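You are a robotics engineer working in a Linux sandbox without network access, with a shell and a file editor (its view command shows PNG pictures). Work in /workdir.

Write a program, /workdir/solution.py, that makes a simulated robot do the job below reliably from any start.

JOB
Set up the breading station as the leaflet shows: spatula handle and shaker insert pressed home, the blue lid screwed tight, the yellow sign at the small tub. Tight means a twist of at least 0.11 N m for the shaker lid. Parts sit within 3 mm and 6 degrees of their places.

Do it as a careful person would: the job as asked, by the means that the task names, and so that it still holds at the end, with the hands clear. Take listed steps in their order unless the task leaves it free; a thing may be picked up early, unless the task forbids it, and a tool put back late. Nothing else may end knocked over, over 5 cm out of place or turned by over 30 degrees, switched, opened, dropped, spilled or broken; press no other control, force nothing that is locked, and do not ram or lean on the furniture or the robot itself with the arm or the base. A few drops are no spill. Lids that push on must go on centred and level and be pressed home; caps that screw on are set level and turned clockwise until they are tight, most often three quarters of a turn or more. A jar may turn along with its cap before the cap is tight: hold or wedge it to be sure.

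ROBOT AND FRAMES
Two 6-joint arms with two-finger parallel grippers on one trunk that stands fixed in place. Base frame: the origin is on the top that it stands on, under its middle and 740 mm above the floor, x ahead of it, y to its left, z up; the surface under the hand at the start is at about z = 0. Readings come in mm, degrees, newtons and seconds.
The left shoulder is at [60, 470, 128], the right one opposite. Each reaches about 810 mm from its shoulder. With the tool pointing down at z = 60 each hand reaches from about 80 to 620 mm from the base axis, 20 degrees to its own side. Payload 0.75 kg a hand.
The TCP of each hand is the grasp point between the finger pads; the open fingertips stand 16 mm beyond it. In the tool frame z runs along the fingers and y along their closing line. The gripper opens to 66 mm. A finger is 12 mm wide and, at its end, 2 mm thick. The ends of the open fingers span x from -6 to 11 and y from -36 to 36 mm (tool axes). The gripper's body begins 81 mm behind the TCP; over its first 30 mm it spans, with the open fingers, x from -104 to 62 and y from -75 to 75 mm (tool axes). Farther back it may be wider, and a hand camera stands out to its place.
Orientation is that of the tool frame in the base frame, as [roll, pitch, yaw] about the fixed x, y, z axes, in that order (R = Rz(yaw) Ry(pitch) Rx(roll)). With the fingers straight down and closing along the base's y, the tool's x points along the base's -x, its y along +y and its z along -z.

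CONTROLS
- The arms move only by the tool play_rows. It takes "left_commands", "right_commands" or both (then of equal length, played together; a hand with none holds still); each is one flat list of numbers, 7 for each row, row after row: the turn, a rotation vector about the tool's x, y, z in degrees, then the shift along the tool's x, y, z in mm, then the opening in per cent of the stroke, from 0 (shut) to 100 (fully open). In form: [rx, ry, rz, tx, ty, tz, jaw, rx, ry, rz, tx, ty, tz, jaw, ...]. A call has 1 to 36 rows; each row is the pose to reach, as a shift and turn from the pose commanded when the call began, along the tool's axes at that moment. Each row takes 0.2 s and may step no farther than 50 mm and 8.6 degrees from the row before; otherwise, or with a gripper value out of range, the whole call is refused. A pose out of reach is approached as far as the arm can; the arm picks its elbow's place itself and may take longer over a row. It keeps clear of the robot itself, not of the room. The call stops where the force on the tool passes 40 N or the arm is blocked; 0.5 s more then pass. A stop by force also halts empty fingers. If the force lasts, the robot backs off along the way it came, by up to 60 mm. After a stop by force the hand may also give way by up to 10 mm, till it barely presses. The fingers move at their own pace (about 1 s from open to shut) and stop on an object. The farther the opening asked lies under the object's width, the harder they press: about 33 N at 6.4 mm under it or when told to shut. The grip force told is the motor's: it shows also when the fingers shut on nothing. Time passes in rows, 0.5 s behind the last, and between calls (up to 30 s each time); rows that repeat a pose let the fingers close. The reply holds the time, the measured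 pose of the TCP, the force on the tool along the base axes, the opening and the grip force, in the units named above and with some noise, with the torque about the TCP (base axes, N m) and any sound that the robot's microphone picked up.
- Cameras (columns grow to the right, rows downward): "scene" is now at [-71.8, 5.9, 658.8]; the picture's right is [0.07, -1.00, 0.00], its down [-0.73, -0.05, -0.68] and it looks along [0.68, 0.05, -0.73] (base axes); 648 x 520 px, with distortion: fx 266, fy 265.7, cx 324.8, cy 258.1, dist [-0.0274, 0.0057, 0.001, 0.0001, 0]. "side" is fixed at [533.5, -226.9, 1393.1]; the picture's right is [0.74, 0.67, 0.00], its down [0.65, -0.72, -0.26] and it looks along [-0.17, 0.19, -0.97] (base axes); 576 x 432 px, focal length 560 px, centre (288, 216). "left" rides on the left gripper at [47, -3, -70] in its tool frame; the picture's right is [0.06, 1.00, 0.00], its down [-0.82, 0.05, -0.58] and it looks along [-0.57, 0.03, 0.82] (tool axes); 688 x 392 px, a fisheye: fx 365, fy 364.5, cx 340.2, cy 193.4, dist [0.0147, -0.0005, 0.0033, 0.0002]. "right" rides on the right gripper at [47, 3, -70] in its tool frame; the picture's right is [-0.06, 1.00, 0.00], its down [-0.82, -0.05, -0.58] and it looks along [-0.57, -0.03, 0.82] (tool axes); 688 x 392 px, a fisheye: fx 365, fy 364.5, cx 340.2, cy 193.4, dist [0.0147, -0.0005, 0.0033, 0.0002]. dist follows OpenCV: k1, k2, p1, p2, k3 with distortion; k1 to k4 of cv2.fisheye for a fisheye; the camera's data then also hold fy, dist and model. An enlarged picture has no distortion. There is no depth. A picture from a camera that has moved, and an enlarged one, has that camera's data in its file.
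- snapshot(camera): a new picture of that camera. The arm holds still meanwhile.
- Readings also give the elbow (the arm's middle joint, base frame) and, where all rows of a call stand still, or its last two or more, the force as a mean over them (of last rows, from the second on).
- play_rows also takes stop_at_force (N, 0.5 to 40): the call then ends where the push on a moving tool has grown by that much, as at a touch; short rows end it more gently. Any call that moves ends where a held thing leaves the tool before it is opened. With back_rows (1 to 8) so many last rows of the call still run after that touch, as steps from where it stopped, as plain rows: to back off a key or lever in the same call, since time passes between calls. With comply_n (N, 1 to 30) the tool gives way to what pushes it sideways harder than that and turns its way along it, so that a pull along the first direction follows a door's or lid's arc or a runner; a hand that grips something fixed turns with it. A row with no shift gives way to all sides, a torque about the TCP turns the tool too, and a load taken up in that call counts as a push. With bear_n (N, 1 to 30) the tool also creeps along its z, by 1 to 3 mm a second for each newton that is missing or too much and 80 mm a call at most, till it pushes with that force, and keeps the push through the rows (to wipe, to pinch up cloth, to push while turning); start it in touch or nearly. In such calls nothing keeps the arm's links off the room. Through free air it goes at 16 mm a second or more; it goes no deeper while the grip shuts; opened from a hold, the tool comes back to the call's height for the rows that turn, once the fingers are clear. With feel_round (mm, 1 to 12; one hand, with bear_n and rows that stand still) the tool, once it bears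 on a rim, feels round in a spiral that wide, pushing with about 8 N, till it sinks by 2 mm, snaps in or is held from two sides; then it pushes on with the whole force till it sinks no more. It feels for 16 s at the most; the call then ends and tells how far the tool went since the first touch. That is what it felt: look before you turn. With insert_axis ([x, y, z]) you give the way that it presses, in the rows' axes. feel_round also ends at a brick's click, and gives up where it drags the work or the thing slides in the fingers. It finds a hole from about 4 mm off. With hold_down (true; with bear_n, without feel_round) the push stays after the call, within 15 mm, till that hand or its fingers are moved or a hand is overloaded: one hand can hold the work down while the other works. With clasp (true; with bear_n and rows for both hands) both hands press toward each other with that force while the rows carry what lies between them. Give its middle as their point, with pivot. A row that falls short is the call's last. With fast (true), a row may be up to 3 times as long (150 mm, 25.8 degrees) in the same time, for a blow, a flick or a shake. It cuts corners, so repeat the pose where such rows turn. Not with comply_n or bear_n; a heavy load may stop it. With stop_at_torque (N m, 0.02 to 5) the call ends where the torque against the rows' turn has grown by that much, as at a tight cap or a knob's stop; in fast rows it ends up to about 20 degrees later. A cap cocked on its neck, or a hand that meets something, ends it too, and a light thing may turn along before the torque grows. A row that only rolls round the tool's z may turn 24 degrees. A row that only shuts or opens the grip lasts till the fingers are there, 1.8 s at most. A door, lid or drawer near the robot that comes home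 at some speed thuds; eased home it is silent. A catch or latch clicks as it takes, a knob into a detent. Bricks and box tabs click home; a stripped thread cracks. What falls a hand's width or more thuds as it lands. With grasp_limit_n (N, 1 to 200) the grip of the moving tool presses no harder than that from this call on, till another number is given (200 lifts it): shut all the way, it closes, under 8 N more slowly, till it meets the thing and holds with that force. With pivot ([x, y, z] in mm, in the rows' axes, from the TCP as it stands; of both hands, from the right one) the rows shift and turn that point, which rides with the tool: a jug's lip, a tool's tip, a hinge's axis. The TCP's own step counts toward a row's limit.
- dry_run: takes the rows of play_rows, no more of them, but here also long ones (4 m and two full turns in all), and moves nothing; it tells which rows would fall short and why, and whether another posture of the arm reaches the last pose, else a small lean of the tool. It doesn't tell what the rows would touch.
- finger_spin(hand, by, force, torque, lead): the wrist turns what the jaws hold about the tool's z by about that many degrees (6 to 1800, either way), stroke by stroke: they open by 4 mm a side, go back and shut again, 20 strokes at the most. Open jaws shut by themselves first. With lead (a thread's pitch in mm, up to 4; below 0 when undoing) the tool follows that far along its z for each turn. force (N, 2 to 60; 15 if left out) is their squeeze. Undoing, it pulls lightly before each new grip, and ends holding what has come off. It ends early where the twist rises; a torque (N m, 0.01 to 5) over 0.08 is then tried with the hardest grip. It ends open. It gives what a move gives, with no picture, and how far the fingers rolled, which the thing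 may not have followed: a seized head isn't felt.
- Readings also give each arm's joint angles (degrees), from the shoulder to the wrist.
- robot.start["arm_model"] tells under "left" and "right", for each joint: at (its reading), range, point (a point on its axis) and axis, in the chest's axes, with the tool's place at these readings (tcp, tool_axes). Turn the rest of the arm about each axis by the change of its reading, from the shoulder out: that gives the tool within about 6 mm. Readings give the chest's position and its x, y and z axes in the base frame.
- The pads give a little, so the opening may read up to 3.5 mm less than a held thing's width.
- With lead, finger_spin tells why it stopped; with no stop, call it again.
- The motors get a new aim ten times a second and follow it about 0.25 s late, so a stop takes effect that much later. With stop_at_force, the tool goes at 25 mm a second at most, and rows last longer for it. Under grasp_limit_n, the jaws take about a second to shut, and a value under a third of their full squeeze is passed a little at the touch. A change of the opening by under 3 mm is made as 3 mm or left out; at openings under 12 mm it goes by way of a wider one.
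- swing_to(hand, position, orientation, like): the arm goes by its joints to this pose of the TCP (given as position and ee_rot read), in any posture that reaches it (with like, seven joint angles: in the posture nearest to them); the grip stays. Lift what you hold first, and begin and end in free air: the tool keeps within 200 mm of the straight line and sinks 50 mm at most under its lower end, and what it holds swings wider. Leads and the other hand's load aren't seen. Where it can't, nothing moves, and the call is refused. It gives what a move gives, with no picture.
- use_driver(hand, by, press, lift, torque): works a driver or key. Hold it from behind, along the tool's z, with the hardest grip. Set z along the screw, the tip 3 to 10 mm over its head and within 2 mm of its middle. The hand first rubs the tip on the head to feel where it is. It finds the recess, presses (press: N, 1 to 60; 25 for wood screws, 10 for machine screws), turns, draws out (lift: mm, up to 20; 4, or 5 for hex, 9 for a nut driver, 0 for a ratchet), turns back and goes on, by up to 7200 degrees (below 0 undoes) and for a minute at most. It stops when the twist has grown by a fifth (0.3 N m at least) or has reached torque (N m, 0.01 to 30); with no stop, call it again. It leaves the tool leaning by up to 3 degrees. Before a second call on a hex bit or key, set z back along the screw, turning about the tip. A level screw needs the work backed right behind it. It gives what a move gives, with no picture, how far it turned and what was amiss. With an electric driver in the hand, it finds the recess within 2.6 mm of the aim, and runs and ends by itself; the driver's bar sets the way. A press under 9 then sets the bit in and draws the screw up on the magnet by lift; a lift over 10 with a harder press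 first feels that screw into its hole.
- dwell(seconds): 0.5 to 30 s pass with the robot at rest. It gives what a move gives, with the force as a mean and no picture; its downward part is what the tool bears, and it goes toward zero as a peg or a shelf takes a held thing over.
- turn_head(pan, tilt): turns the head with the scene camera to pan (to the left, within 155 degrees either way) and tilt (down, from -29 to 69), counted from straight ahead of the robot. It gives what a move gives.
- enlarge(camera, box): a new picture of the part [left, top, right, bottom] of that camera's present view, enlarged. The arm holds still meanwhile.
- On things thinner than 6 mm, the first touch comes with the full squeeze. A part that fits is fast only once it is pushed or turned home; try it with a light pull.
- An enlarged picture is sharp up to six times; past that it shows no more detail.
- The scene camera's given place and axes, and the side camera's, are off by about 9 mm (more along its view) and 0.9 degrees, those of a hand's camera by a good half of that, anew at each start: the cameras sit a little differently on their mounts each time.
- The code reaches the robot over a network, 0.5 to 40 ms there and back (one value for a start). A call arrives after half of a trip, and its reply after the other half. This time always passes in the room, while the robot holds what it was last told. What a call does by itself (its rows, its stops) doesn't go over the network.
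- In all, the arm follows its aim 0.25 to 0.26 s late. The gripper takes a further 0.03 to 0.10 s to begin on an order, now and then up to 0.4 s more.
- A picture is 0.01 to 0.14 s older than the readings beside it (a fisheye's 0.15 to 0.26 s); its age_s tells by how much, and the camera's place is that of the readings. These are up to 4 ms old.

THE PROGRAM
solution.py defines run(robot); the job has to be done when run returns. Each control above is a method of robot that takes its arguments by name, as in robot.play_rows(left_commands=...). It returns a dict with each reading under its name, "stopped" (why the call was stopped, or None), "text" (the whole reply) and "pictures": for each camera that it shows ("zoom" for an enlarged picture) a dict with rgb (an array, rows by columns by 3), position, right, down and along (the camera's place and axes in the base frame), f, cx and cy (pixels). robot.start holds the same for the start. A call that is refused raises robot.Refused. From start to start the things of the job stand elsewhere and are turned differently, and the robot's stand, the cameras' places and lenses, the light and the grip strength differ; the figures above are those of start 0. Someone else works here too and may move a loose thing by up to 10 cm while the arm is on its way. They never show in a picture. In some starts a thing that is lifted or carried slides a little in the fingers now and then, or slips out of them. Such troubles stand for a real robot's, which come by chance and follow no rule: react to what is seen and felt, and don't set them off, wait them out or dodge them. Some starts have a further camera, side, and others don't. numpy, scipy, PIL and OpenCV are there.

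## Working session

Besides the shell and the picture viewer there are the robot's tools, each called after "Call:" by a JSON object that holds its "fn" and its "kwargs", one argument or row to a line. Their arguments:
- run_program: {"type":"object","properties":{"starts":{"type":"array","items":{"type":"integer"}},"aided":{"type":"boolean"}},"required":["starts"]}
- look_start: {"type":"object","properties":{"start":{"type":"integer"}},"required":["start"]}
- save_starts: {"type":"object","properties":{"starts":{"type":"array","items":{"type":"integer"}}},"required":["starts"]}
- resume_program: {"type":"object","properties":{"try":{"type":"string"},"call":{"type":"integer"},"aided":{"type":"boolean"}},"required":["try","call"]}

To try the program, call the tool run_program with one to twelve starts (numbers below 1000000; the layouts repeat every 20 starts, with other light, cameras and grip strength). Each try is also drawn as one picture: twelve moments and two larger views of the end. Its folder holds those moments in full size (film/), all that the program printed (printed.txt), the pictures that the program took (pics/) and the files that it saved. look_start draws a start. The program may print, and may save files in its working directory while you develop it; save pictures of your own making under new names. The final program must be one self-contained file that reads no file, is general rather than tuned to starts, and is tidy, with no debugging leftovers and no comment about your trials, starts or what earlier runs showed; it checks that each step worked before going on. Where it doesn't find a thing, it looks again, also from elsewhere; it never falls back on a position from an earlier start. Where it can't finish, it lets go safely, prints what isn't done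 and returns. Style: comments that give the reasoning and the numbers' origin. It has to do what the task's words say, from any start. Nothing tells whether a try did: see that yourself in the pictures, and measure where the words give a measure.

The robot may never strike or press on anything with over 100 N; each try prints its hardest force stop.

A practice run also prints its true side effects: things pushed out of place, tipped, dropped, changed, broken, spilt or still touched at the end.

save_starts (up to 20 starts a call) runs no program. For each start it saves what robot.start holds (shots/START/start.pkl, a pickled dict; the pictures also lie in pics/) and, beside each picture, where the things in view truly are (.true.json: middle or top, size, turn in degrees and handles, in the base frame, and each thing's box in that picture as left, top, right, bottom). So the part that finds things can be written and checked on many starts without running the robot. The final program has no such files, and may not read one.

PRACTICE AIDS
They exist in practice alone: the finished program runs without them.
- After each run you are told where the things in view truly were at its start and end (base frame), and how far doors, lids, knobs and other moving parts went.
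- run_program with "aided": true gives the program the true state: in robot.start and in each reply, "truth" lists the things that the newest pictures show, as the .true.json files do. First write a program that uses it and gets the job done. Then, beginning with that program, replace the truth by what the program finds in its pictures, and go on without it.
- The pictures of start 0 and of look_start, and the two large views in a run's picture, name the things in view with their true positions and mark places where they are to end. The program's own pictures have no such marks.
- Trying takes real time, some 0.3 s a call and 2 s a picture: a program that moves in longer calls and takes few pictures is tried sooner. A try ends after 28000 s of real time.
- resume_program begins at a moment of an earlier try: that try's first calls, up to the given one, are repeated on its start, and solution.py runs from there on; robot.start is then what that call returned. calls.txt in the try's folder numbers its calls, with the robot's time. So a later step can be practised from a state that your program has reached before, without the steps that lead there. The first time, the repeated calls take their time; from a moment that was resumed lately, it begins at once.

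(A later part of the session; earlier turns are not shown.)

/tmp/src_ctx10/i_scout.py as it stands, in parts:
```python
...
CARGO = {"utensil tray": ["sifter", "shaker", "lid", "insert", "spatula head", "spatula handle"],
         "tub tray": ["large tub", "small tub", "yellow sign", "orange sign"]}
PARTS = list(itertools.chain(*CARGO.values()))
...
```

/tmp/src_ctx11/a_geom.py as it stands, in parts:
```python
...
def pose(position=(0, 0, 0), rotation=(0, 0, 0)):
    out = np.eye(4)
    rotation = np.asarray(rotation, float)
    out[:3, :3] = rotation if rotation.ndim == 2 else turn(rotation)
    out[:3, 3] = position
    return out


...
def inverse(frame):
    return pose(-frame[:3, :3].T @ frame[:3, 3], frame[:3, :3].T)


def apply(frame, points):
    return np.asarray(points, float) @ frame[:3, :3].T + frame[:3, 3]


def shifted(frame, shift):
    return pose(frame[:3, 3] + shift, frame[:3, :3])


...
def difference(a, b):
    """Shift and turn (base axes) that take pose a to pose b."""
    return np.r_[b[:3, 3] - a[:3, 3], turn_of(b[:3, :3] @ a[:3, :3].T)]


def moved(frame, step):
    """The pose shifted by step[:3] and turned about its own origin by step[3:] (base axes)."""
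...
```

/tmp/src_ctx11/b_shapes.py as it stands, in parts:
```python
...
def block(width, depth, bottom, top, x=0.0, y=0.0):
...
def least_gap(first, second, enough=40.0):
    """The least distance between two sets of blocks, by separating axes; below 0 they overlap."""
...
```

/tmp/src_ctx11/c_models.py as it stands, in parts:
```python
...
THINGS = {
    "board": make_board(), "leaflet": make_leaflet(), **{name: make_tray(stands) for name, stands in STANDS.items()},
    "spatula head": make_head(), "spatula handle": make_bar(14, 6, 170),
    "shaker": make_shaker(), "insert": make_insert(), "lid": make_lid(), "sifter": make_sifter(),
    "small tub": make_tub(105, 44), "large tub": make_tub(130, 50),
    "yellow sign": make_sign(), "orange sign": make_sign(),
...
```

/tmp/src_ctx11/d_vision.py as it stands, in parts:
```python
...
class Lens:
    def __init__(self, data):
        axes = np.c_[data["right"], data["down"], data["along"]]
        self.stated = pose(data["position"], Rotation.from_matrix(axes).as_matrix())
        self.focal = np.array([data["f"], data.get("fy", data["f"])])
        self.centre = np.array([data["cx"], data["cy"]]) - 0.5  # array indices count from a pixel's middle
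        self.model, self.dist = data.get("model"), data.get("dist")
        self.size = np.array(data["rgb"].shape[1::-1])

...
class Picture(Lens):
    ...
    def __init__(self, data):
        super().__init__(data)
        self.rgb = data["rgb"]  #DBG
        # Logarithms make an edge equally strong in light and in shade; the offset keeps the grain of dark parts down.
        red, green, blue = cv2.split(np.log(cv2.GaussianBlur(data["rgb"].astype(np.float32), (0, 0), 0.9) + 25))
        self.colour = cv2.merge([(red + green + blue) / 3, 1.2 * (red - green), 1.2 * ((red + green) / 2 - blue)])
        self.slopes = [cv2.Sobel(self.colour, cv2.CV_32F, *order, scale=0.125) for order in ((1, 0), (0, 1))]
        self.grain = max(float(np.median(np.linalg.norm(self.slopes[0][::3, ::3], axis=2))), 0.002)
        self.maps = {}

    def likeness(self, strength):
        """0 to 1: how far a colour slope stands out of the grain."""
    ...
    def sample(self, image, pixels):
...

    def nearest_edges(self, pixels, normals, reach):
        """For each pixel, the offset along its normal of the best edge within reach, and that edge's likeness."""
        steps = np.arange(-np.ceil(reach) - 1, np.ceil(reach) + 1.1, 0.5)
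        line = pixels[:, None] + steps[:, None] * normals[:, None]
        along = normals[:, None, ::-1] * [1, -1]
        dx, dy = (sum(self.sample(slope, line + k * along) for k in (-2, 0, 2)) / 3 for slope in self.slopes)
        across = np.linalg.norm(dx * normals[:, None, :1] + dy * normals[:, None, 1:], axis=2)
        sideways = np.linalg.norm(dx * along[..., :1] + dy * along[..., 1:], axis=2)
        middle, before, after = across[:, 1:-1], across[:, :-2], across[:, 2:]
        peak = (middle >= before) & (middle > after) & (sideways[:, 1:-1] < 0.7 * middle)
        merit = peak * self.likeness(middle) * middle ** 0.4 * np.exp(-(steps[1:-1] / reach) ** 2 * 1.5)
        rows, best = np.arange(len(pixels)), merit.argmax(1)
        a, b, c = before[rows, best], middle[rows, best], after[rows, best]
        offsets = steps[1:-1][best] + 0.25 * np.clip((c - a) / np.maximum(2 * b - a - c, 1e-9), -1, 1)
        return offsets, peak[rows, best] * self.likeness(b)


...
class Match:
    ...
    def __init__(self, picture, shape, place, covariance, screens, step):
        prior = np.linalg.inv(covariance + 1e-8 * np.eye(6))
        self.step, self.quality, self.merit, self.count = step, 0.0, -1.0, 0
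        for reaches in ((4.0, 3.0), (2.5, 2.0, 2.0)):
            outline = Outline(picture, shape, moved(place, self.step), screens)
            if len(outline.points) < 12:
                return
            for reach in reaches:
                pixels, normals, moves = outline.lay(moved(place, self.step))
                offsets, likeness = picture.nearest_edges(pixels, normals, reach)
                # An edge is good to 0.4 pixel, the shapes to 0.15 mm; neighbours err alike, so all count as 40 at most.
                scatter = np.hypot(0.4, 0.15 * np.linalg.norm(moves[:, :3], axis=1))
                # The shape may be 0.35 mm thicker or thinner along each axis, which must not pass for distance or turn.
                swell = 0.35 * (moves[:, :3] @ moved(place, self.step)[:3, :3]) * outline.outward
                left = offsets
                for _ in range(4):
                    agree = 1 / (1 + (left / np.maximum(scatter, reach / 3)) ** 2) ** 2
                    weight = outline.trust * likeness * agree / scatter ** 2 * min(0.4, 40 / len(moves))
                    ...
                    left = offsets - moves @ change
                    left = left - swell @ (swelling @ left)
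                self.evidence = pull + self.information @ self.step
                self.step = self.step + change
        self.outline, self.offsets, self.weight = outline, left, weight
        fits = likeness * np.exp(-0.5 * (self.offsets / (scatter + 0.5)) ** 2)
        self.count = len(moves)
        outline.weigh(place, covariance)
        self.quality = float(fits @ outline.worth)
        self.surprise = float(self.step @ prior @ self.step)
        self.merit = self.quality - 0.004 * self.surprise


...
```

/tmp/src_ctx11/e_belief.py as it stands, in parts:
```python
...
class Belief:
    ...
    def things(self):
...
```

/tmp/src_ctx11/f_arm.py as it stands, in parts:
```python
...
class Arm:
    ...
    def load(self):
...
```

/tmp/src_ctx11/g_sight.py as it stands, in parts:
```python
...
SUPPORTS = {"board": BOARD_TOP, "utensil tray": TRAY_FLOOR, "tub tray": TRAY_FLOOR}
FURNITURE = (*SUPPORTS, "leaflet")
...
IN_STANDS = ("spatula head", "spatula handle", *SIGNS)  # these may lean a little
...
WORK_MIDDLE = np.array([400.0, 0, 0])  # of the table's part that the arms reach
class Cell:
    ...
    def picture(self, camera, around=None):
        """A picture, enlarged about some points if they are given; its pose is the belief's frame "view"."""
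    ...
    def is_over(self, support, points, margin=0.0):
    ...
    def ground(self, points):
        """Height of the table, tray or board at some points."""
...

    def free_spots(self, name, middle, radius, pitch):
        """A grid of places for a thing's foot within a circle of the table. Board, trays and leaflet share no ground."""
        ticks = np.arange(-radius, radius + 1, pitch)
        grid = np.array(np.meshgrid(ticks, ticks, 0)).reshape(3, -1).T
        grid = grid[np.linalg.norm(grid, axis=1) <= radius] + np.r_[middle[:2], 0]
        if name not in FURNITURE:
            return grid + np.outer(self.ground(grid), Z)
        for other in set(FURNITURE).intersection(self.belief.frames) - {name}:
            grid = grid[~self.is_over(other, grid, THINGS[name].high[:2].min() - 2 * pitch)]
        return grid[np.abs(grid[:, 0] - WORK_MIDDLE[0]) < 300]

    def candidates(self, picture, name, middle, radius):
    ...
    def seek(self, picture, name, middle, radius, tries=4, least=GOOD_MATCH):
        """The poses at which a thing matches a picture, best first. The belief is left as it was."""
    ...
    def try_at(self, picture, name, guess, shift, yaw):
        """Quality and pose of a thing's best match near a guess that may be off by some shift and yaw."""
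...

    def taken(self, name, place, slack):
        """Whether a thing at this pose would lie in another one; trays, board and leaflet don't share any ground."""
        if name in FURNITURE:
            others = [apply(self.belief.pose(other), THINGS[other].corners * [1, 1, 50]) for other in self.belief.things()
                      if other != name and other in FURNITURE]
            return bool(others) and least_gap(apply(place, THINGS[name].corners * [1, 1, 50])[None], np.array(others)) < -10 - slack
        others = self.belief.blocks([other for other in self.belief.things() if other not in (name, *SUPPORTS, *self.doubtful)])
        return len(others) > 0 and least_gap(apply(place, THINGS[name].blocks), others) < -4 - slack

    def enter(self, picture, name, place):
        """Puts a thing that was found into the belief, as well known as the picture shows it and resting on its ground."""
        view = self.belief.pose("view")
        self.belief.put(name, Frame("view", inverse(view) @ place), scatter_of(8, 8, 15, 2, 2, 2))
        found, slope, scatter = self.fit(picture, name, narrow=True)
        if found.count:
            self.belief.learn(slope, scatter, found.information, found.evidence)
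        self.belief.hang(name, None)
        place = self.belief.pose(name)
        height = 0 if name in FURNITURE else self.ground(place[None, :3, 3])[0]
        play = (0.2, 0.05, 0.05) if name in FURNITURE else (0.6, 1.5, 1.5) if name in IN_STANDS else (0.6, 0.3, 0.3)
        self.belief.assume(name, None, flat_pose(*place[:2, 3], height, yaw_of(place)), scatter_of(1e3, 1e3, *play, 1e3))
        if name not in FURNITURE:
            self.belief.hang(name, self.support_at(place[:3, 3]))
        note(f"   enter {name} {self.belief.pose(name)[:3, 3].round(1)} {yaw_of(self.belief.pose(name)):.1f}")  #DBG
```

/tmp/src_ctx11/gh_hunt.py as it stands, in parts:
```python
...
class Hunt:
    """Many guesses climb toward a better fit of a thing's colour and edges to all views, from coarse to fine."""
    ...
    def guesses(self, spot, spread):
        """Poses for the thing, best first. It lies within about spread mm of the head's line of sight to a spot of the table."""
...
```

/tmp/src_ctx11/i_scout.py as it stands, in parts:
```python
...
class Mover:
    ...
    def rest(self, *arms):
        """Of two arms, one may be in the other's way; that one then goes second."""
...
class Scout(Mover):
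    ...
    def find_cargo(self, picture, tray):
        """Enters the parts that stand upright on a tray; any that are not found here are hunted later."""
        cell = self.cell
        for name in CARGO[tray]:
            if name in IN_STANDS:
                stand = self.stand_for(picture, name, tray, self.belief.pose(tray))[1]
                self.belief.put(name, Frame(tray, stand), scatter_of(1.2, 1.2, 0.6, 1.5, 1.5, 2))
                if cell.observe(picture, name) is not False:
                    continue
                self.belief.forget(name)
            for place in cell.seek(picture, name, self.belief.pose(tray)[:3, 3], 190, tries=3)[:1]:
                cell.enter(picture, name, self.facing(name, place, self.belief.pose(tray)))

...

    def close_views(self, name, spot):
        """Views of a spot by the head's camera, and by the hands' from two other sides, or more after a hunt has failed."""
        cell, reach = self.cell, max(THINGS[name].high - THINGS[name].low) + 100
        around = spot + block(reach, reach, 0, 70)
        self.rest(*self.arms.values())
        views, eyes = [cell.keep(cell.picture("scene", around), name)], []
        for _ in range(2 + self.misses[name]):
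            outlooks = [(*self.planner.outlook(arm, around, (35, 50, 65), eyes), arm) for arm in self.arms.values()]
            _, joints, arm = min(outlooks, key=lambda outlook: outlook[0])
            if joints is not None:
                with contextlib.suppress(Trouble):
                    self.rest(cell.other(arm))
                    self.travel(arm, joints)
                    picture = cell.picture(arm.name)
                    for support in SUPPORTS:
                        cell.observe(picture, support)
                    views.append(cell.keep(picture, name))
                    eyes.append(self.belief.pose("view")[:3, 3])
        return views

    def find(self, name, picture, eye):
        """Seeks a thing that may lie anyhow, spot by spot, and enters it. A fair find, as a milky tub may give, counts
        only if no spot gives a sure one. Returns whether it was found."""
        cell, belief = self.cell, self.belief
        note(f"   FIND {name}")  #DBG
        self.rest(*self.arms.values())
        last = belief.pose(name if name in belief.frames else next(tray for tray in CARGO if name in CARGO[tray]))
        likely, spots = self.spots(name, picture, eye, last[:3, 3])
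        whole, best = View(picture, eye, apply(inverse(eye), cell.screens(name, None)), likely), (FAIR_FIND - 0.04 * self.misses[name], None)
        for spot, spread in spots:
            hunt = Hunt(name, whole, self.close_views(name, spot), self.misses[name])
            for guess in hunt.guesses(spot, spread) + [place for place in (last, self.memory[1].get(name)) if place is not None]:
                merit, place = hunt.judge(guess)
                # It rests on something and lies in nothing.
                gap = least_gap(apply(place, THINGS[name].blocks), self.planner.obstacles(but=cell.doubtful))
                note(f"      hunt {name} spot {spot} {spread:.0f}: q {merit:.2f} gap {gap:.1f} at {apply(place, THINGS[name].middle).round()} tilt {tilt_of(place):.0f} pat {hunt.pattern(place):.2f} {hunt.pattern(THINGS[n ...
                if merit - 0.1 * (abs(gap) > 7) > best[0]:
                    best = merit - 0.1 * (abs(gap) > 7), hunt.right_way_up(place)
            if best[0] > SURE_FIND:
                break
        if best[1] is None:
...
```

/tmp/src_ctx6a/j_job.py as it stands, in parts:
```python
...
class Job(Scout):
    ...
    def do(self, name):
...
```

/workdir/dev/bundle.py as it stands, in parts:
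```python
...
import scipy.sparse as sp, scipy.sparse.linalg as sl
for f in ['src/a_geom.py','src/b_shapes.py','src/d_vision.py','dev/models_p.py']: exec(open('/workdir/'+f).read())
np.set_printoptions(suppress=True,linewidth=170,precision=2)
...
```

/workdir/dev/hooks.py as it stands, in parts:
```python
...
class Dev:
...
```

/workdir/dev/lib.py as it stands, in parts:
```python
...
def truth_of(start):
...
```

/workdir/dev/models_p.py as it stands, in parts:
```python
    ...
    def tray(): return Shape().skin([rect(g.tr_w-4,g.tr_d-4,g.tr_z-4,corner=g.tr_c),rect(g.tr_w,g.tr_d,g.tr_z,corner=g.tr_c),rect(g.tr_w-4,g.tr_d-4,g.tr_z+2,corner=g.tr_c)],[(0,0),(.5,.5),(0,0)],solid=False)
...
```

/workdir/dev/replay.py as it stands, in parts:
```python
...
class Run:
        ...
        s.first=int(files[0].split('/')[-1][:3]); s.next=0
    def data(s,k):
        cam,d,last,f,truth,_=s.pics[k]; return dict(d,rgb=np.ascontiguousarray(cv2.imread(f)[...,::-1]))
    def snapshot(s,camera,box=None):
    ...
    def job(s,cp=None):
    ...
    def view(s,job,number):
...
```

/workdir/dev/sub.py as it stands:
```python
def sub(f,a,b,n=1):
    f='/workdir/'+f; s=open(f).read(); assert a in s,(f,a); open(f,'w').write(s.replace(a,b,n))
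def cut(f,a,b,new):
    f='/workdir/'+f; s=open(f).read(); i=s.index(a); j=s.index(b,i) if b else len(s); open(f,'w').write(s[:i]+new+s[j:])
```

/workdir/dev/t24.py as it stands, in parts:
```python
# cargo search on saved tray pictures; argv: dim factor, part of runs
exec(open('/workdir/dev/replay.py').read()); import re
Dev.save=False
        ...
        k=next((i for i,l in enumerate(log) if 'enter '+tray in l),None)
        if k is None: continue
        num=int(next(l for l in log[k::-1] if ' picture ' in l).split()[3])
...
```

```bash
cd /workdir && ls runs/029_start7003/ | head -80 | tr '\n' ' '; ls runs/029_start7003/pics | head; ls runs/029_start7003/pics | wc -l; python3 - <<'E'
exec(open('/workdir/dev/lib.py').read())
for n in ['029_start7003','029_start7001','029_start7010','023_start2009','029_start7000']:
    fs=sorted(glob.glob(f'runs/{n}/pics/*.png')+glob.glob(f'runs/{n}/pics/*.jpg'))
    for f in fs[:24]:
        if not any(k in f for k in ('009','014','013')): continue
        rgb=cv2.imread(f)[...,::-1]
        p=Picture(dict(rgb=rgb,right=X,down=Y,along=Z,position=Z,f=1,cx=0,cy=0))
        print(f,rgb.shape,int(rgb.mean()),round(p.grain,4),np.median(np.abs(p.slopes[0]),axis=(0,1)).round(4)*1000)
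E
```

```text
calls.pkl calls.txt cp_before_insert_0.pkl cp_before_large_tub_0.pkl cp_before_lid_0.pkl cp_before_orange_sign_0.pkl cp_before_shaker_0.pkl cp_before_sifter_0.pkl cp_before_small_tub_0.pkl cp_before_spatula_handle_0.pkl cp_before_spatula_head_0.pkl cp_before_yellow_sign_0.pkl cp_lined_up_insert.pkl cp_lined_up_large_tub.pkl cp_lined_up_lid.pkl cp_lined_up_orange_sign.pkl cp_lined_up_shaker.pkl cp_lined_up_sifter.pkl cp_lined_up_small_tub.pkl cp_lined_up_spatula_handle.pkl cp_lined_up_spatula_head.pkl cp_lined_up_yellow_sign.pkl cp_seated_lid.pkl film film.png log.txt over pics printed.txt raw solution.py 000_left.json
000_left.png
000_right.json
000_right.png
000_scene.json
000_scene.png
000_side.json
000_side.png
009_scene.json
009_scene.png
720
runs/029_start7003/pics/009_scene.png (520, 648, 3) 107 0.0065 [4.1 2.3 2.5]
runs/029_start7003/pics/013_zoom.png (520, 648, 3) 108 0.0059 [3.5 2.3 2.3]
runs/029_start7003/pics/014_scene.png (520, 648, 3) 102 0.0067 [4.2 2.4 2.6]
runs/029_start7001/pics/009_scene.png (520, 648, 3) 100 0.0063 [4.1 2.2 2.4]
runs/029_start7001/pics/013_zoom.png (520, 648, 3) 114 0.0051 [3.1 1.9 2. ]
runs/029_start7001/pics/014_scene.png (520, 648, 3) 100 0.0063 [4.1 2.2 2.4]
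runs/029_start7010/pics/009_scene.png (520, 648, 3) 102 0.0057 [3.7 1.9 2.2]
runs/029_start7010/pics/013_zoom.png (520, 648, 3) 112 0.0047 [2.8 1.8 2. ]
runs/029_start7010/pics/014_scene.png (520, 648, 3) 102 0.0057 [3.7 1.9 2.2]
runs/023_start2009/pics/000_left.png (392, 688, 3) 91 0.0075 [4.8 2.2 2.4]
runs/023_start2009/pics/000_right.png (392, 688, 3) 103 0.0084 [5.4 2.6 3. ]
runs/023_start2009/pics/000_scene.png (520, 648, 3) 102 0.0056 [3.8 1.8 2. ]
runs/023_start2009/pics/000_side.png (432, 576, 3) 101 0.0078 [5.3 2.3 2.8]
runs/023_start2009/pics/009_scene.png (520, 648, 3) 107 0.0052 [3.4 1.7 1.9]
runs/023_start2009/pics/010_scene.png (520, 648, 3) 106 0.0052 [3.4 1.8 1.9]
runs/023_start2009/pics/011_zoom.png (520, 648, 3) 91 0.0062 [4.  2.  2.5]
runs/023_start2009/pics/012_scene.png (520, 648, 3) 106 0.0052 [3.4 1.7 1.9]
runs/023_start2009/pics/013_zoom.png (520, 648, 3) 110 0.0044 [2.7 1.7 1.7]
runs/023_start2009/pics/014_scene.png (520, 648, 3) 106 0.0052 [3.5 1.8 1.9]
runs/023_start2009/pics/015_zoom.png (520, 648, 3) 112 0.0051 [3.3 1.6 1.9]
runs/023_start2009/pics/016_scene.png (520, 648, 3) 106 0.0052 [3.5 1.7 1.9]
runs/023_start2009/pics/017_zoom.png (520, 648, 3) 70 0.0062 [3.7 2.2 2.4]
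runs/023_start2009/pics/021_left.png (392, 688, 3) 93 0.0105 [7.7 2.6 3. ]
runs/023_start2009/pics/022_zoom.png (520, 648, 3) 53 0.0073 [4.2 2.7 2.8]
runs/023_start2009/pics/025_left.png (392, 688, 3) 93 0.0108 [7.8 2.6 2.9]
runs/023_start2009/pics/026_zoom.png (520, 648, 3) 53 0.0066 [3.6 2.5 2.7]
runs/023_start2009/pics/030_left.png (392, 688, 3) 74 0.0077 [5.1 2.4 2.6]
runs/023_start2009/pics/031_zoom.png (520, 648, 3) 55 0.007 [3.9 2.6 2.8]
runs/023_start2009/pics/036_right.png (392, 688, 3) 88 0.012 [8.3 3.1 3.7]
runs/023_start2009/pics/037_zoom.png (520, 648, 3) 89 0.0056 [3.3 2.  2.1]
runs/023_start2009/pics/040_right.png (392, 688, 3) 94 0.0111 [7.6 2.9 3.3]
runs/023_start2009/pics/041_zoom.png (520, 648, 3) 96 0.0044 [2.5 1.7 1.9]
runs/023_start2009/pics/045_right.png (392, 688, 3) 106 0.0092 [6.2 2.7 3.1]
runs/029_start7000/pics/009_scene.png (520, 648, 3) 95 0.0042 [2.8 1.3 1.5]
runs/029_start7000/pics/013_zoom.png (520, 648, 3) 92 0.0034 [2.1 1.3 1.4]
runs/029_start7000/pics/014_scene.png (520, 648, 3) 93 0.0042 [2.9 1.3 1.6]
```

```bash
cd /workdir && python3 - <<'E'
exec(open('dev/sub.py').read())
sub('src/d_vision.py','''    def __init__(self, data):
        super().__init__(data)
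        self.rgb = data["rgb"]  #DBG
''','''    def __init__(self, data, blur=0.9):
        super().__init__(data)
        self.data = data
        self.rgb = data["rgb"]  #DBG
''')
sub('src/d_vision.py','(0, 0), 0.9) + 25))','(0, 0), blur) + 25))')
# use the original PNGs in replays
sub('dev/replay.py',"""    def data(s,k):
        cam,d,last,f,truth,_=s.pics[k];""","""    def data(s,k):
        cam,d,last,f,truth,call=s.pics[k]; png=glob.glob(f'{s.dir}/pics/{call:03d}_*.png'); f=png[0] if len(png)==1 and s.first==1 else f;""")
E
cat > dev/t25.py <<'E'
# true and chance qualities of tub matches by blur
exec(open('/workdir/dev/replay.py').read()); import re
Dev.save=False
part=int(sys.argv[1])
names=[d.split('/')[-1] for d in sorted(glob.glob('/workdir/runs/02[369]*')) if os.path.exists(d+'/raw/001_scene.jpg')][part::2]
out=[]
for n in names:
    log=open(f'/workdir/runs/{n}/log.txt').read().split('\n'); tr=truth_of(int(n.split('start')[1])); tray='tub tray'
    R=Run(n); job=R.job('before_spatula_head_0'); cell=job.cell; b=job.belief
    ks=[i for i,l in enumerate(log) if 'tub tray: q' in l][:3]
    for k in ks:
        num=int(next(l for l in log[k::-1] if ' picture ' in l).split()[3])
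        p=R.view(job,num)
        if np.abs(p.rgb.astype(int)-cv2.imread(R.pics[num-1][3])[...,::-1]).mean()>5: print('png mismatch',n,num)
        rnd=np.random.default_rng(0)
        for tub in ('small tub','large tub'):
            true=b.pose(tray)@inverse(tr[tray])@tr[tub]; fakes=[]
            while len(fakes)<7:
                f=shifted(true,np.r_[rnd.uniform(-90,90,2),0])@pose(rotation=Z*rnd.uniform(-20,20))
                if np.linalg.norm(f[:2,3]-true[:2,3])>30: fakes.append(f)
            keep=cell.doubtful; cell.doubtful=['small tub','large tub']
            for blur in (0.9,1.25,1.6,2.0):
                P=Picture(p.data,blur); q,pl=cell.try_at(P,tub,true,3,1.5)
                out.append((n,R.pics[num-1][0],tub,blur,q,difference(true,pl),[cell.try_at(P,tub,f,5,3)[0] for f in fakes]))
            cell.doubtful=keep
pickle.dump(out,open(f'/tmp/t25_{part}.pkl','wb'))
E
cat > dev/t25b.py <<'E'
import pickle,numpy as np
np.set_printoptions(precision=2,suppress=True)
o=pickle.load(open('/tmp/t25_0.pkl','rb'))+pickle.load(open('/tmp/t25_1.pkl','rb'))
for cam in ('scene','left'):
  for blur in sorted({r[3] for r in o}):
    r=[x for x in o if x[1]==cam and x[3]==blur]; q=np.array([x[4] for x in r]); f=np.array([x[6] for x in r]); e=np.array([x[5] for x in r])
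    print(cam,blur,len(r),'true',np.percentile(q,[0,5,25,50]),'false',np.percentile(f,[50,90,99,100]),'gap',np.percentile(q-f.max(1),[0,10,50]),'err',e.mean(0),e.std(0))
E
time (python3 dev/t25.py 0 & python3 dev/t25.py 1; wait); python3 dev/t25b.py
```

```text
png mismatch 023_start2003 9
png mismatch 023_start2001 9Traceback (most recent call last):
  File "/workdir/dev/t25.py", line 14, in <module>
    if np.abs(p.rgb.astype(int)-cv2.imread(R.pics[num-1][3])[...,::-1]).mean()>5: print('png mismatch',n,num)
              ~~~~~~~~~~~~~~~~~^~~~~~~~~~~~~~~~~~~~~~~~~~~~~~~~~~~~~~~
ValueError: operands could not be broadcast together with shapes (520,648,3) (392,688,3) 
Traceback (most recent call last):
  File "/workdir/dev/t25.py", line 14, in <module>
    if np.abs(p.rgb.astype(int)-cv2.imread(R.pics[num-1][3])[...,::-1]).mean()>5: print('png mismatch',n,num)
              ~~~~~~~~~~~~~~~~~^~~~~~~~~~~~~~~~~~~~~~~~~~~~~~~~~~~~~~~
ValueError: operands could not be broadcast together with shapes (520,648,3) (392,688,3) 

real	0m5.747s
user	0m10.956s
sys	0m0.320s
Traceback (most recent call last):
  File "/workdir/dev/t25b.py", line 3, in <module>
    o=pickle.load(open('/tmp/t25_0.pkl','rb'))+pickle.load(open('/tmp/t25_1.pkl','rb'))
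                  ~~~~^^^^^^^^^^^^^^^^^^^^^^^
FileNotFoundError: [Errno 2] No such file or directory: '/tmp/t25_0.pkl'
```

```bash
cd /workdir && head -20 runs/029_start7003/calls.txt | cut -c1-120; ls runs/029_start7003/pics/*.png | head -12
```

```text
1 0.8 s play_rows
2 4.9 s play_rows
3 5.8 s play_rows
4 10.3 s play_rows
5 11.4 s turn_head
6 12.5 s dwell
7 12.5 s snapshot
8 12.6 s snapshot
9 15.2 s enlarge
10 15.8 s snapshot
11 16.8 s enlarge
12 17.5 s snapshot
13 21.0 s enlarge
14 24.8 s snapshot
15 28.1 s enlarge
16 35.2 s play_rows
17 36.3 s dwell
18 36.3 s snapshot
19 37.0 s enlarge
20 39.5 s play_rows
runs/029_start7003/pics/000_left.png
runs/029_start7003/pics/000_right.png
runs/029_start7003/pics/000_scene.png
runs/029_start7003/pics/000_side.png
runs/029_start7003/pics/009_scene.png
runs/029_start7003/pics/010_scene.png
runs/029_start7003/pics/011_zoom.png
runs/029_start7003/pics/012_scene.png
runs/029_start7003/pics/013_zoom.png
runs/029_start7003/pics/014_scene.png
runs/029_start7003/pics/015_zoom.png
runs/029_start7003/pics/016_scene.png
```

```bash
cd /workdir && python3 - <<'E'
exec(open('dev/sub.py').read())
sub('dev/replay.py',"png=glob.glob(f'{s.dir}/pics/{call:03d}_*.png'); f=png[0] if len(png)==1 and s.first==1 else f;","png=sorted((x for x in glob.glob(f'{s.dir}/pics/*.png') if '/000_' not in x),key=lambda x:int(x.split('/')[-1].split('_')[0])); f=png[k] if len(png)>k and s.first==1 else f;")
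E
time (python3 dev/t25.py 0 & python3 dev/t25.py 1; wait); python3 dev/t25b.py
```

```text
scene 0.9 112 true [0.48 0.54 0.67 0.74] false [0.1  0.23 0.38 0.42] gap [0.31 0.36 0.46] err [-0.53 -0.07  0.11  0.02 -0.13 -0.08] [0.43 0.87 0.23 0.17 0.1  0.13]
scene 1.25 112 true [0.48 0.52 0.66 0.74] false [0.09 0.23 0.37 0.41] gap [0.3  0.36 0.44] err [-0.48 -0.02  0.09  0.   -0.14 -0.1 ] [0.44 0.86 0.22 0.21 0.11 0.14]
scene 1.6 112 true [0.46 0.5  0.62 0.71] false [0.08 0.21 0.36 0.4 ] gap [0.24 0.34 0.43] err [-0.43  0.04  0.09 -0.01 -0.11 -0.12] [0.46 0.88 0.23 0.28 0.17 0.18]
scene 2.0 112 true [0.41 0.44 0.56 0.65] false [0.08 0.17 0.3  0.35] gap [0.2  0.31 0.41] err [-0.42  0.06  0.17 -0.01 -0.05 -0.1 ] [0.51 0.88 0.23 0.31 0.2  0.22]
left 0.9 56 true [0.41 0.54 0.63 0.75] false [0.09 0.19 0.32 0.35] gap [0.2  0.33 0.47] err [-0.28  0.1   0.13 -0.03 -0.26 -0.02] [0.49 1.   0.41 0.29 0.21 0.11]
left 1.25 56 true [0.4  0.53 0.62 0.73] false [0.09 0.18 0.31 0.35] gap [0.18 0.32 0.47] err [-0.31  0.13  0.28 -0.04 -0.23 -0.02] [0.53 1.05 0.67 0.29 0.32 0.13]
left 1.6 56 true [0.37 0.48 0.59 0.7 ] false [0.08 0.17 0.29 0.32] gap [0.17 0.28 0.45] err [-0.38  0.14  0.51 -0.06 -0.27 -0.02] [0.6  1.05 0.7  0.3  0.45 0.13]
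left 2.0 56 true [0.32 0.4  0.52 0.65] false [0.07 0.16 0.28 0.3 ] gap [0.14 0.24 0.42] err [-0.51  0.22  0.81 -0.09 -0.38 -0.02] [0.61 1.14 0.67 0.34 0.65 0.18]
real	4m10.770s
user	8m11.637s
sys	0m2.181s
```

```bash
cd /workdir && python3 - <<'E'
exec(open('dev/sub.py').read())
sub('src/d_vision.py','''    def __init__(self, data, blur=0.9):
        super().__init__(data)
        self.data = data
''','''    def __init__(self, data):
        super().__init__(data)
''')
sub('src/d_vision.py','(0, 0), blur) + 25))','(0, 0), 0.9) + 25))')
sub('src/d_vision.py','''    def nearest_edges(self, pixels, normals, reach):
        """For each pixel, the offset along its normal of the best edge within reach, and that edge's likeness."""
''','''    def nearest_edges(self, pixels, normals, reach, faint):
        """For each pixel, the offset along its normal of the best edge within reach, and that edge's likeness.
        Faint edges are averaged over a longer stretch; with less grain left, less contrast then counts."""
        taps, gain = FAINTS[0] if faint else (range(-2, 3, 2), 1.0)
''')
sub('src/d_vision.py','''(sum(self.sample(slope, line + k * along) for k in (-2, 0, 2)) / 3 for slope in self.slopes)''','''(sum(self.sample(slope, line + k * along) for k in taps) * (gain / len(taps)) for slope in self.slopes)''')
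sub('src/d_vision.py','picture.nearest_edges(pixels, normals, reach)','picture.nearest_edges(pixels, normals, reach, shape.milky)')
sub('dev/t25.py','''for blur in (0.9,1.25,1.6,2.0):
                P=Picture(p.data,blur);''','''for blur in ((2,1.0),(2,1.7),(6,1.5),(6,2.0),(6,3.0),(10,2.5)):
                P=p; FAINTS=[(range(-blur[0],blur[0]+1,2),blur[1])];''')
sub('dev/t25.py','while len(fakes)<7','while len(fakes)<5')
sub('dev/t25.py',"][:3]\n","][:2]\n")
E
time (python3 dev/t25.py 0 & python3 dev/t25.py 1; wait); python3 dev/t25b.py
```

```text
scene (2, 1.0) 56 true [0.48 0.55 0.67 0.74] false [0.08 0.15 0.19 0.2 ] gap [0.36 0.43 0.59] err [-0.54 -0.07  0.11  0.03 -0.13 -0.08] [0.43 0.87 0.23 0.2  0.1  0.13]
scene (2, 1.7) 56 true [0.61 0.65 0.77 0.81] false [0.13 0.19 0.24 0.25] gap [0.42 0.49 0.61] err [-0.53 -0.06  0.11  0.04 -0.13 -0.08] [0.43 0.87 0.24 0.22 0.1  0.14]
scene (6, 1.5) 56 true [0.58 0.62 0.74 0.8 ] false [0.1  0.17 0.22 0.24] gap [0.42 0.47 0.61] err [-0.5  -0.02  0.04  0.02 -0.12 -0.08] [0.43 0.87 0.23 0.23 0.1  0.14]
scene (6, 2.0) 56 true [0.62 0.68 0.78 0.82] false [0.12 0.18 0.24 0.27] gap [0.44 0.51 0.62] err [-0.5  -0.01  0.05  0.02 -0.12 -0.08] [0.43 0.87 0.24 0.23 0.1  0.14]
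scene (6, 3.0) 56 true [0.67 0.74 0.82 0.84] false [0.17 0.22 0.27 0.31] gap [0.43 0.52 0.62] err [-0.49 -0.01  0.04  0.02 -0.12 -0.08] [0.43 0.87 0.24 0.23 0.1  0.14]
scene (10, 2.5) 56 true [0.63 0.69 0.78 0.82] false [0.13 0.2  0.26 0.31] gap [0.41 0.51 0.6 ] err [-0.49  0.01  0.02  0.02 -0.11 -0.07] [0.43 0.86 0.23 0.23 0.1  0.14]
left (2, 1.0) 56 true [0.41 0.54 0.63 0.75] false [0.09 0.15 0.24 0.34] gap [0.33 0.43 0.55] err [-0.28  0.1   0.13 -0.03 -0.26 -0.02] [0.49 1.   0.41 0.29 0.21 0.11]
left (2, 1.7) 56 true [0.57 0.68 0.75 0.83] false [0.12 0.2  0.28 0.38] gap [0.45 0.49 0.6 ] err [-0.28  0.11  0.2  -0.02 -0.26 -0.02] [0.52 1.   0.49 0.32 0.23 0.12]
left (6, 1.5) 56 true [0.54 0.64 0.73 0.81] false [0.11 0.19 0.26 0.39] gap [0.43 0.47 0.59] err [-0.22  0.08 -0.01 -0.03 -0.26 -0.03] [0.53 1.   0.44 0.32 0.22 0.12]
left (6, 2.0) 56 true [0.62 0.71 0.78 0.85] false [0.13 0.21 0.28 0.41] gap [0.45 0.5  0.61] err [-0.22  0.09  0.02 -0.02 -0.26 -0.03] [0.54 1.   0.47 0.33 0.24 0.12]
left (6, 3.0) 56 true [0.71 0.78 0.83 0.87] false [0.16 0.24 0.32 0.44] gap [0.44 0.54 0.62] err [-0.23  0.09  0.04 -0.01 -0.26 -0.03] [0.56 1.01 0.5  0.34 0.25 0.12]
left (10, 2.5) 56 true [0.68 0.74 0.79 0.83] false [0.14 0.23 0.32 0.42] gap [0.43 0.51 0.6 ] err [-0.21  0.06 -0.05 -0.06 -0.24 -0.03] [0.56 1.01 0.46 0.36 0.25 0.12]
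real	3m9.803s
user	6m14.108s
sys	0m1.195s
```

```bash
cd /workdir && python3 - <<'E'
exec(open('dev/sub.py').read())
sub('src/d_vision.py','''        Faint edges are averaged over a longer stretch; with less grain left, less contrast then counts."""
        taps, gain = FAINTS[0] if faint else (range(-2, 3, 2), 1.0)
''','''        Faint edges are averaged over a longer stretch; with less grain left, a third of the contrast will do."""
        taps, gain = (range(-6, 7, 2), 3.0) if faint else (range(-2, 3, 2), 1.0)
''')
sub('src/d_vision.py','''        self.quality = float(fits @ outline.worth)
''','''        # Faint edges are also found more readily by chance, by about a sixth.
        self.quality = float(fits @ outline.worth) * (0.85 if shape.milky else 1.0)
''')
sub('src/g_sight.py','''        """A grid of places for a thing's foot within a circle of the table. Board, trays and leaflet share no ground."""
        ticks = np.arange(-radius, radius + 1, pitch)
        grid = np.array(np.meshgrid(ticks, ticks, 0)).reshape(3, -1).T
        grid = grid[np.linalg.norm(grid, axis=1) <= radius] + np.r_[middle[:2], 0]
        if name not in FURNITURE:
            return grid + np.outer(self.ground(grid), Z)
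        for other in set(FURNITURE).intersection(self.belief.frames) - {name}:
            grid = grid[~self.is_over(other, grid, THINGS[name].high[:2].min() - 2 * pitch)]
        return grid[np.abs(grid[:, 0] - WORK_MIDDLE[0]) < 300]
''','''        """A grid of places for a thing's foot within a circle of the table. Board, trays and leaflet share no ground,
        and a part that stands upright is either on one of them or beside it."""
        ticks, half = np.arange(-radius, radius + 1, pitch), THINGS[name].high[:2].min() - 2 * pitch
        grid = np.array(np.meshgrid(ticks, ticks, 0)).reshape(3, -1).T
        grid = grid[np.linalg.norm(grid, axis=1) <= radius] + np.r_[middle[:2], 0]
        for other in set(FURNITURE).intersection(self.belief.frames) - {name}:
            grid = grid[~self.is_over(other, grid, half) | (self.is_over(other, grid, -half) & (name in PARTS))]
        return grid + np.outer(self.ground(grid), Z) if name in PARTS else grid[np.abs(grid[:, 0] - WORK_MIDDLE[0]) < 300]
''')
sub('src/i_scout.py','''        for name in CARGO[tray]:
            if name in IN_STANDS:
                stand''','''        for name in sorted(CARGO[tray], key=lambda name: name not in IN_STANDS):
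            if name in IN_STANDS:
                stand''')
sub('src/i_scout.py','self.belief.pose(tray)[:3, 3], 190, tries=3)[:1]','self.belief.pose(tray)[:3, 3], 190)[:1]')
sub('src/i_scout.py','''    def close_views(self, name, spot):
        """Views of a spot by the head's camera, and by the hands' from two other sides, or more after a hunt has failed."""
        cell, reach = self.cell, max(THINGS[name].high - THINGS[name].low) + 100
        around = spot + block(reach, reach, 0, 70)
        self.rest(*self.arms.values())
        views, eyes = [cell.keep(cell.picture("scene", around), name)], []
''','''    def close_views(self, name, spot):
        """Views of a spot by the head's camera, and by the hands' from two other sides, or more after a hunt has failed.
        With them come the poses at which the first shows the thing standing upright, as it does if it was only moved."""
        cell, reach = self.cell, max(THINGS[name].high - THINGS[name].low) + 100
        around = spot + block(reach, reach, 0, 70)
        self.rest(*self.arms.values())
        zoom = cell.picture("scene", around)
        views, standing, eyes = [cell.keep(zoom, name)], cell.seek(zoom, name, spot, 110)[:2], []
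''')
sub('src/i_scout.py','''        return views

''','''        return views, standing

''')
sub('src/i_scout.py','''            hunt = Hunt(name, whole, self.close_views(name, spot), self.misses[name])
            for guess in hunt.guesses(spot, spread) + [place for place in (last, self.memory[1].get(name)) if place is not None]:
''','''            views, standing = self.close_views(name, spot)
            hunt = Hunt(name, whole, views, self.misses[name])
            for guess in hunt.guesses(spot, spread) + standing + [last, self.memory[1].get(name, last)]:
''')
E
grep -n "close_views" dev/*.py exp/*.py | grep -v final_025
(python3 dev/t24.py 1 0 tub utensil > /tmp/a.txt 2>&1; python3 dev/t24.py 0.6 0 >> /tmp/a.txt 2>&1) & (python3 dev/t24.py 1 1 tub utensil > /tmp/b.txt 2>&1;  python3 dev/t24.py 0.6 1 >> /tmp/b.txt 2>&1); wait; cat /tmp/a.txt /tmp/b.txt | grep -v 027_start5003| cut -c1-450
```

```text
023_start2004 sifter MISSING []
023_start2004 shaker MISSING []
023_start2004 lid MISSING []
023_start2004 insert MISSING []
Traceback (most recent call last):
  File "/workdir/dev/t24.py", line 29, in <module>
    else: Q[c].append(q[-1])
                      ~^^^^
IndexError: list index out of range
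023_start2001 large tub MISSING [' [348. 307.   4.] 18 0.45 -> 0.30', ' [426. 331.   4.] 9 0.44 -> 0.22', ' [426. 325.   4.] 18 0.43 -> 0.33', ' [444. 331.   4.] 13 0.42 -> 0.27']
023_start2001 small tub MISSING [' [330. 288.   4.] 17 0.50 -> 0.29', ' [414. 313.   4.] 17 0.48 -> 0.31', ' [342. 294.   4.] 11 0.47 -> 0.29', ' [282. 276.   4.] 17 0.45 -> 0.25']
026_start4013 large tub MISSING [' [313. 269.   4.] 14 0.46 -> 0.30', ' [252. 251.   4.] 14 0.43 -> 0.41', ' [399. 288.   4.] 14 0.42 -> 0.29', ' [319. 269.   4.] 5 0.41 -> 0.32']
026_start4013 small tub MISSING [' [295. 251.   4.] 11 0.50 -> 0.26', ' [307. 257.   4.] 17 0.48 -> 0.27', ' [283. 251.   4.] 17 0.46 -> 0.30', ' [381. 269.   4.] 6 0.46 -> 0.26']
027_start5009 small tub MISSING [' [309. 215.   4.] 6 0.49 -> 0.30', ' [389. 234.   4.] 11 0.46 -> 0.29', ' [321. 215.   4.] 11 0.46 -> 0.30', ' [296. 215.   4.] 11 0.45 -> 0.35']
028_start6015 small tub MISSING [' [337. 273.   4.] 24 0.44 -> 0.29', ' [350. 279.   4.] 18 0.40 -> 0.30', ' [421. 312.   4.] 24 0.40 -> 0.30', ' [324. 279.   4.] 36 0.40 -> 0.32']
029_start7003 large tub MISSING [' [213. 415.   4.] 0 0.44 -> 0.39', ' [213. 415.   4.] 85 0.44 -> 0.40', ' [275. 409.   4.] 81 0.39 -> 0.29', ' [275. 409.   4.] 5 0.39 -> 0.23']
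029_start7003 small tub MISSING [' [256. 397.   4.] 84 0.47 -> 0.33', ' [262. 397.   4.] 0 0.47 -> 0.29', ' [200. 403.   4.] 84 0.45 -> 0.40', ' [200. 403.   4.] 0 0.44 -> 0.39']
029_start7014 large tub MISSING [' [313. 311.   4.] 13 0.45 -> 0.27', ' [396. 323.   4.] 13 0.44 -> 0.35', ' [384. 323.   4.] 9 0.42 -> 0.37', ' [318. 311.   4.] 4 0.42 -> 0.27']
{'yellow sign': (25, 0.77, np.float64(0.83)), 'orange sign': (25, 0.79, np.float64(0.82)), 'large tub': (21, 0.59, np.float64(0.69)), 'small tub': (20, 0.65, np.float64(0.7))} 34.115773877
024_start2010 sifter MISSING []
024_start2010 shaker MISSING []
024_start2010 lid MISSING []
024_start2010 insert MISSING []
Traceback (most recent call last):
  File "/workdir/dev/t24.py", line 29, in <module>
    else: Q[c].append(q[-1])
                      ~^^^^
IndexError: list index out of range
023_start2009 large tub MISSING [' [302. 239.   4.] 14 0.43 -> 0.29', ' [377. 257.   4.] 14 0.42 -> 0.34', ' [396. 264.   4.] 14 0.41 -> 0.33', ' [238. 220.   4.] 14 0.40 -> 0.41']
023_start2009 small tub MISSING [' [283. 220.   4.] 12 0.49 -> 0.36', ' [295. 226.   4.] 6 0.46 -> 0.32', ' [371. 245.   4.] 12 0.45 -> 0.32', ' [232. 207.   4.] 12 0.43 -> 0.34']
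023_start2015 small tub MISSING [' [333. 282.   4.] 24 0.46 -> 0.29', ' [320. 282.   4.] 30 0.45 -> 0.27', ' [274. 256.   4.] 30 0.44 -> 0.33', ' [405. 315.   4.] 24 0.43 -> 0.30']
028_start6004 small tub MISSING [' [330. 366.   4.] 84 0.46 -> 0.32', ' [330. 366.   4.] 6 0.46 -> 0.31', ' [423. 360.   4.] 84 0.45 -> 0.31', ' [423. 360.   4.] 0 0.45 -> 0.33']
028_start6013 small tub MISSING [' [306. 261.   4.] 17 0.52 -> 0.27', ' [391. 280.   4.] 17 0.47 -> 0.27', ' [245. 249.   4.] 11 0.47 -> 0.36', ' [293. 261.   4.] 11 0.47 -> 0.30']
029_start7001 small tub MISSING [' [322. 296.   4.] 17 0.50 -> 0.28', ' [328. 296.   4.] 6 0.48 -> 0.22', ' [268. 284.   4.] 17 0.45 -> 0.31', ' [412. 320.   4.] 17 0.45 -> 0.33']
029_start7013 small tub MISSING [' [295. 256.   4.] 11 0.52 -> 0.34', ' [379. 274.   4.] 17 0.47 -> 0.28', ' [234. 244.   4.] 17 0.47 -> 0.38', ' [313. 262.   4.] 17 0.45 -> 0.32']
{'large tub': (23, 0.57, np.float64(0.69)), 'small tub': (18, 0.57, np.float64(0.71)), 'yellow sign': (24, 0.79, np.float64(0.85)), 'orange sign': (24, 0.77, np.float64(0.845))} 34.334482670999996
```

```bash
cd /workdir && python3 - <<'E'
exec(open('dev/sub.py').read())
sub('src/g_sight.py','''        """A grid of places for a thing's foot within a circle of the table. Board, trays and leaflet share no ground,
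        and a part that stands upright is either on one of them or beside it."""
''','''        """A grid of places for an upright thing's foot within a circle of the table. It stands beside all others,
        but a part may stand wholly on the board or a tray."""
''')
sub('src/g_sight.py','''        for other in set(FURNITURE).intersection(self.belief.frames) - {name}:
            grid = grid[~self.is_over(other, grid, half) | (self.is_over(other, grid, -half) & (name in PARTS))]
''','''        for other in self.neighbours(name):
            grid = grid[~self.is_over(other, grid, half) | (self.is_over(other, grid, -half) & (name in PARTS and other in SUPPORTS))]
''')
sub('src/g_sight.py','''    def free_spots(self''','''    def neighbours(self, name):
        """The known things that a thing cannot share its ground with."""
        return [other for other in self.belief.things() if other not in (name, *self.doubtful) and (name in PARTS or other in FURNITURE)]

    def free_spots(self''')
cut('src/g_sight.py','''    def taken(self, name, place, slack):''','''    def enter(self''','''    def taken(self, name, place, slack):
        """Whether a thing at this pose would stand in another one, as seen from above."""
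        others = [apply(self.belief.pose(other), THINGS[other].corners * [1, 1, 50]) for other in self.neighbours(name)
                  if name in FURNITURE or other not in SUPPORTS]
        return bool(others) and least_gap(apply(place, THINGS[name].corners * [1, 1, 50])[None], np.array(others)) < -10 - slack

''')
sub('dev/t24.py',"        if k is None: continue","        if k is None or (tray[0]=='u' and n<'028') or n=='027_start5003': continue")
E
sed -n '/def taken/,/def enter/p' src/g_sight.py
(python3 dev/t24.py 1 0 tub utensil > /tmp/a.txt 2>&1; python3 dev/t24.py 0.6 0 tub utensil >> /tmp/a.txt 2>&1) & (python3 dev/t24.py 1 1 tub utensil > /tmp/b.txt 2>&1;  python3 dev/t24.py 0.6 1 tub utensil >> /tmp/b.txt 2>&1); wait; cat /tmp/a.txt /tmp/b.txt | sed 's/np.float64//g' | cut -c1-450
```

```text
    def taken(self, name, place, slack):
        """Whether a thing at this pose would stand in another one, as seen from above."""
        others = [apply(self.belief.pose(other), THINGS[other].corners * [1, 1, 50]) for other in self.neighbours(name)
                  if name in FURNITURE or other not in SUPPORTS]
        return bool(others) and least_gap(apply(place, THINGS[name].corners * [1, 1, 50])[None], np.array(others)) < -10 - slack

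    def enter(self, picture, name, place):
028_start6003 sifter MISSING [' [ 127. -157.    0.] 82 0.37 -> 0.13', ' [ 127. -157.    0.] 0 0.35 -> 0.12', ' [ 127. -157.    0.] 25 0.34 -> 0.16', ' [ 127. -157.    0.] 57 0.34 -> 0.11']
028_start6003 shaker MISSING []
028_start6003 lid MISSING []
028_start6003 insert MISSING [' [ 156. -136.    0.] 0 0.38 -> 0.27', ' [ 146. -136.    0.] 0 0.22 -> 0.22']
Traceback (most recent call last):
  File "/workdir/dev/t24.py", line 29, in <module>
    else: Q[c].append(q[-1])
                      ~^^^^
IndexError: list index out of range
028_start6003 sifter MISSING [' [ 133. -158.    0.] 82 0.33 -> 0.10', ' [ 133. -158.    0.] 0 0.32 -> 0.11', ' [ 133. -158.    0.] 25 0.32 -> 0.18', ' [ 133. -158.    0.] 57 0.30 -> 0.09']
028_start6003 shaker MISSING []
028_start6003 lid MISSING []
028_start6003 insert MISSING [' [ 157. -139.    0.] 0 0.31 -> 0.23', ' [ 164. -131.    0.] 0 0.16 -> 0.20']
Traceback (most recent call last):
  File "/workdir/dev/t24.py", line 29, in <module>
    else: Q[c].append(q[-1])
                      ~^^^^
IndexError: list index out of range
028_start6017 sifter MISSING []
028_start6017 shaker MISSING []
028_start6017 lid MISSING []
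028_start6017 insert MISSING []
Traceback (most recent call last):
  File "/workdir/dev/t24.py", line 29, in <module>
    else: Q[c].append(q[-1])
                      ~^^^^
IndexError: list index out of range
028_start6017 sifter MISSING []
028_start6017 shaker MISSING []
028_start6017 lid MISSING []
028_start6017 insert MISSING []
Traceback (most recent call last):
  File "/workdir/dev/t24.py", line 29, in <module>
    else: Q[c].append(q[-1])
                      ~^^^^
IndexError: list index out of range
```

```bash
cd /workdir && grep -E "enter .*tray|picture" runs/028_start6003/log.txt | head; grep -E "enter .*tray" runs/029_start7003/log.txt
```

```text
  12.6   0.5    picture 1 scene f 261
  12.6   0.6    picture 2 scene f 261
  12.6   3.3    picture 3 scene f 1078
  12.6   4.0    picture 4 scene f 261
  12.6   5.1    picture 5 scene f 750
  12.6   5.8    picture 6 scene f 261
  12.6   8.8    picture 7 scene f 976
  12.6  10.2    enter utensil tray [ 3.151e+02 -2.034e+02  1.000e-01] -80.8
  12.6  12.5    picture 8 scene f 261
  12.6  15.1    picture 9 scene f 1027
  12.5  10.4    enter utensil tray [ 305.4 -211.7    0. ] -80.9
  12.5  16.8    enter tub tray [326.3 473.6   0. ] -94.7
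```

```bash
cd /workdir && sed -i "s/r'-?\\\\d+\\\\.\\\\d\*'/r'-?\\\\d+\\\\.\\\\d*(?:e[-+]\\\\d+)?'/" dev/t24.py && grep -n findall dev/t24.py
(python3 dev/t24.py 1 0 tub utensil > /tmp/a.txt 2>&1; python3 dev/t24.py 0.6 0 tub utensil >> /tmp/a.txt 2>&1) & (python3 dev/t24.py 1 1 tub utensil > /tmp/b.txt 2>&1;  python3 dev/t24.py 0.6 1 tub utensil >> /tmp/b.txt 2>&1); wait; cat /tmp/a.txt /tmp/b.txt | sed 's/np.float64//g' | cut -c1-350
```

```text
19:        v=[float(x) for x in re.findall(r'-?\d+\.\d*(?:e[-+]\d+)?',log[k].split('enter')[1])]
{'large tub': (25, 0.65, (0.73)), 'small tub': (25, 0.62, (0.73)), 'yellow sign': (25, 0.83, (0.89)), 'orange sign': (25, 0.82, (0.88)), 'sifter': (12, 0.81, (0.83)), 'shaker': (12, 0.64, (0.74)), 'lid': (12, 0.88, (0.92)), 'insert': (12, 0.74, (0.76)), 'spatula head': (12, 0.71, (0.8)), 'spatula handle': (12, 0.85, (0.895))} 48.308987455
029_start7003 small tub MISSING [' [350. 396.   4.] 84 0.42 -> 0.28', ' [356. 396.   4.] 0 0.39 -> 0.29', ' [362. 396.   4.] 78 0.37 -> 0.27', ' [406. 390.   4.] 84 0.36 -> 0.26']
{'large tub': (25, 0.59, (0.68)), 'small tub': (24, 0.58, (0.7)), 'yellow sign': (25, 0.77, (0.83)), 'orange sign': (25, 0.79, (0.82)), 'sifter': (12, 0.75, (0.78)), 'shaker': (12, 0.54, (0.63)), 'lid': (12, 0.81, (0.845)), 'insert': (12, 0.69, (0.715)), 'spatula head': (12, 0.69, (0.76)), 'spatula handle': (12, 0.7, (0.77))} 51.758841015
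{'large tub': (24, 0.59, (0.735)), 'small tub': (24, 0.57, (0.725)), 'yellow sign': (24, 0.85, (0.9)), 'orange sign': (24, 0.82, (0.9)), 'sifter': (12, 0.8, (0.835)), 'shaker': (12, 0.72, (0.755)), 'lid': (12, 0.9, (0.93)), 'insert': (12, 0.73, (0.76)), 'spatula head': (12, 0.79, (0.815)), 'spatula handle': (12, 0.87, (0.92))} 47.542376356
{'large tub': (24, 0.55, (0.685)), 'small tub': (24, 0.51, (0.69)), 'yellow sign': (24, 0.79, (0.85)), 'orange sign': (24, 0.77, (0.845)), 'sifter': (12, 0.75, (0.79)), 'shaker': (12, 0.57, (0.65)), 'lid': (12, 0.83, (0.87)), 'insert': (12, 0.69, (0.72)), 'spatula head': (12, 0.74, (0.76)), 'spatula handle': (12, 0.75, (0.795))} 52.076841544
```

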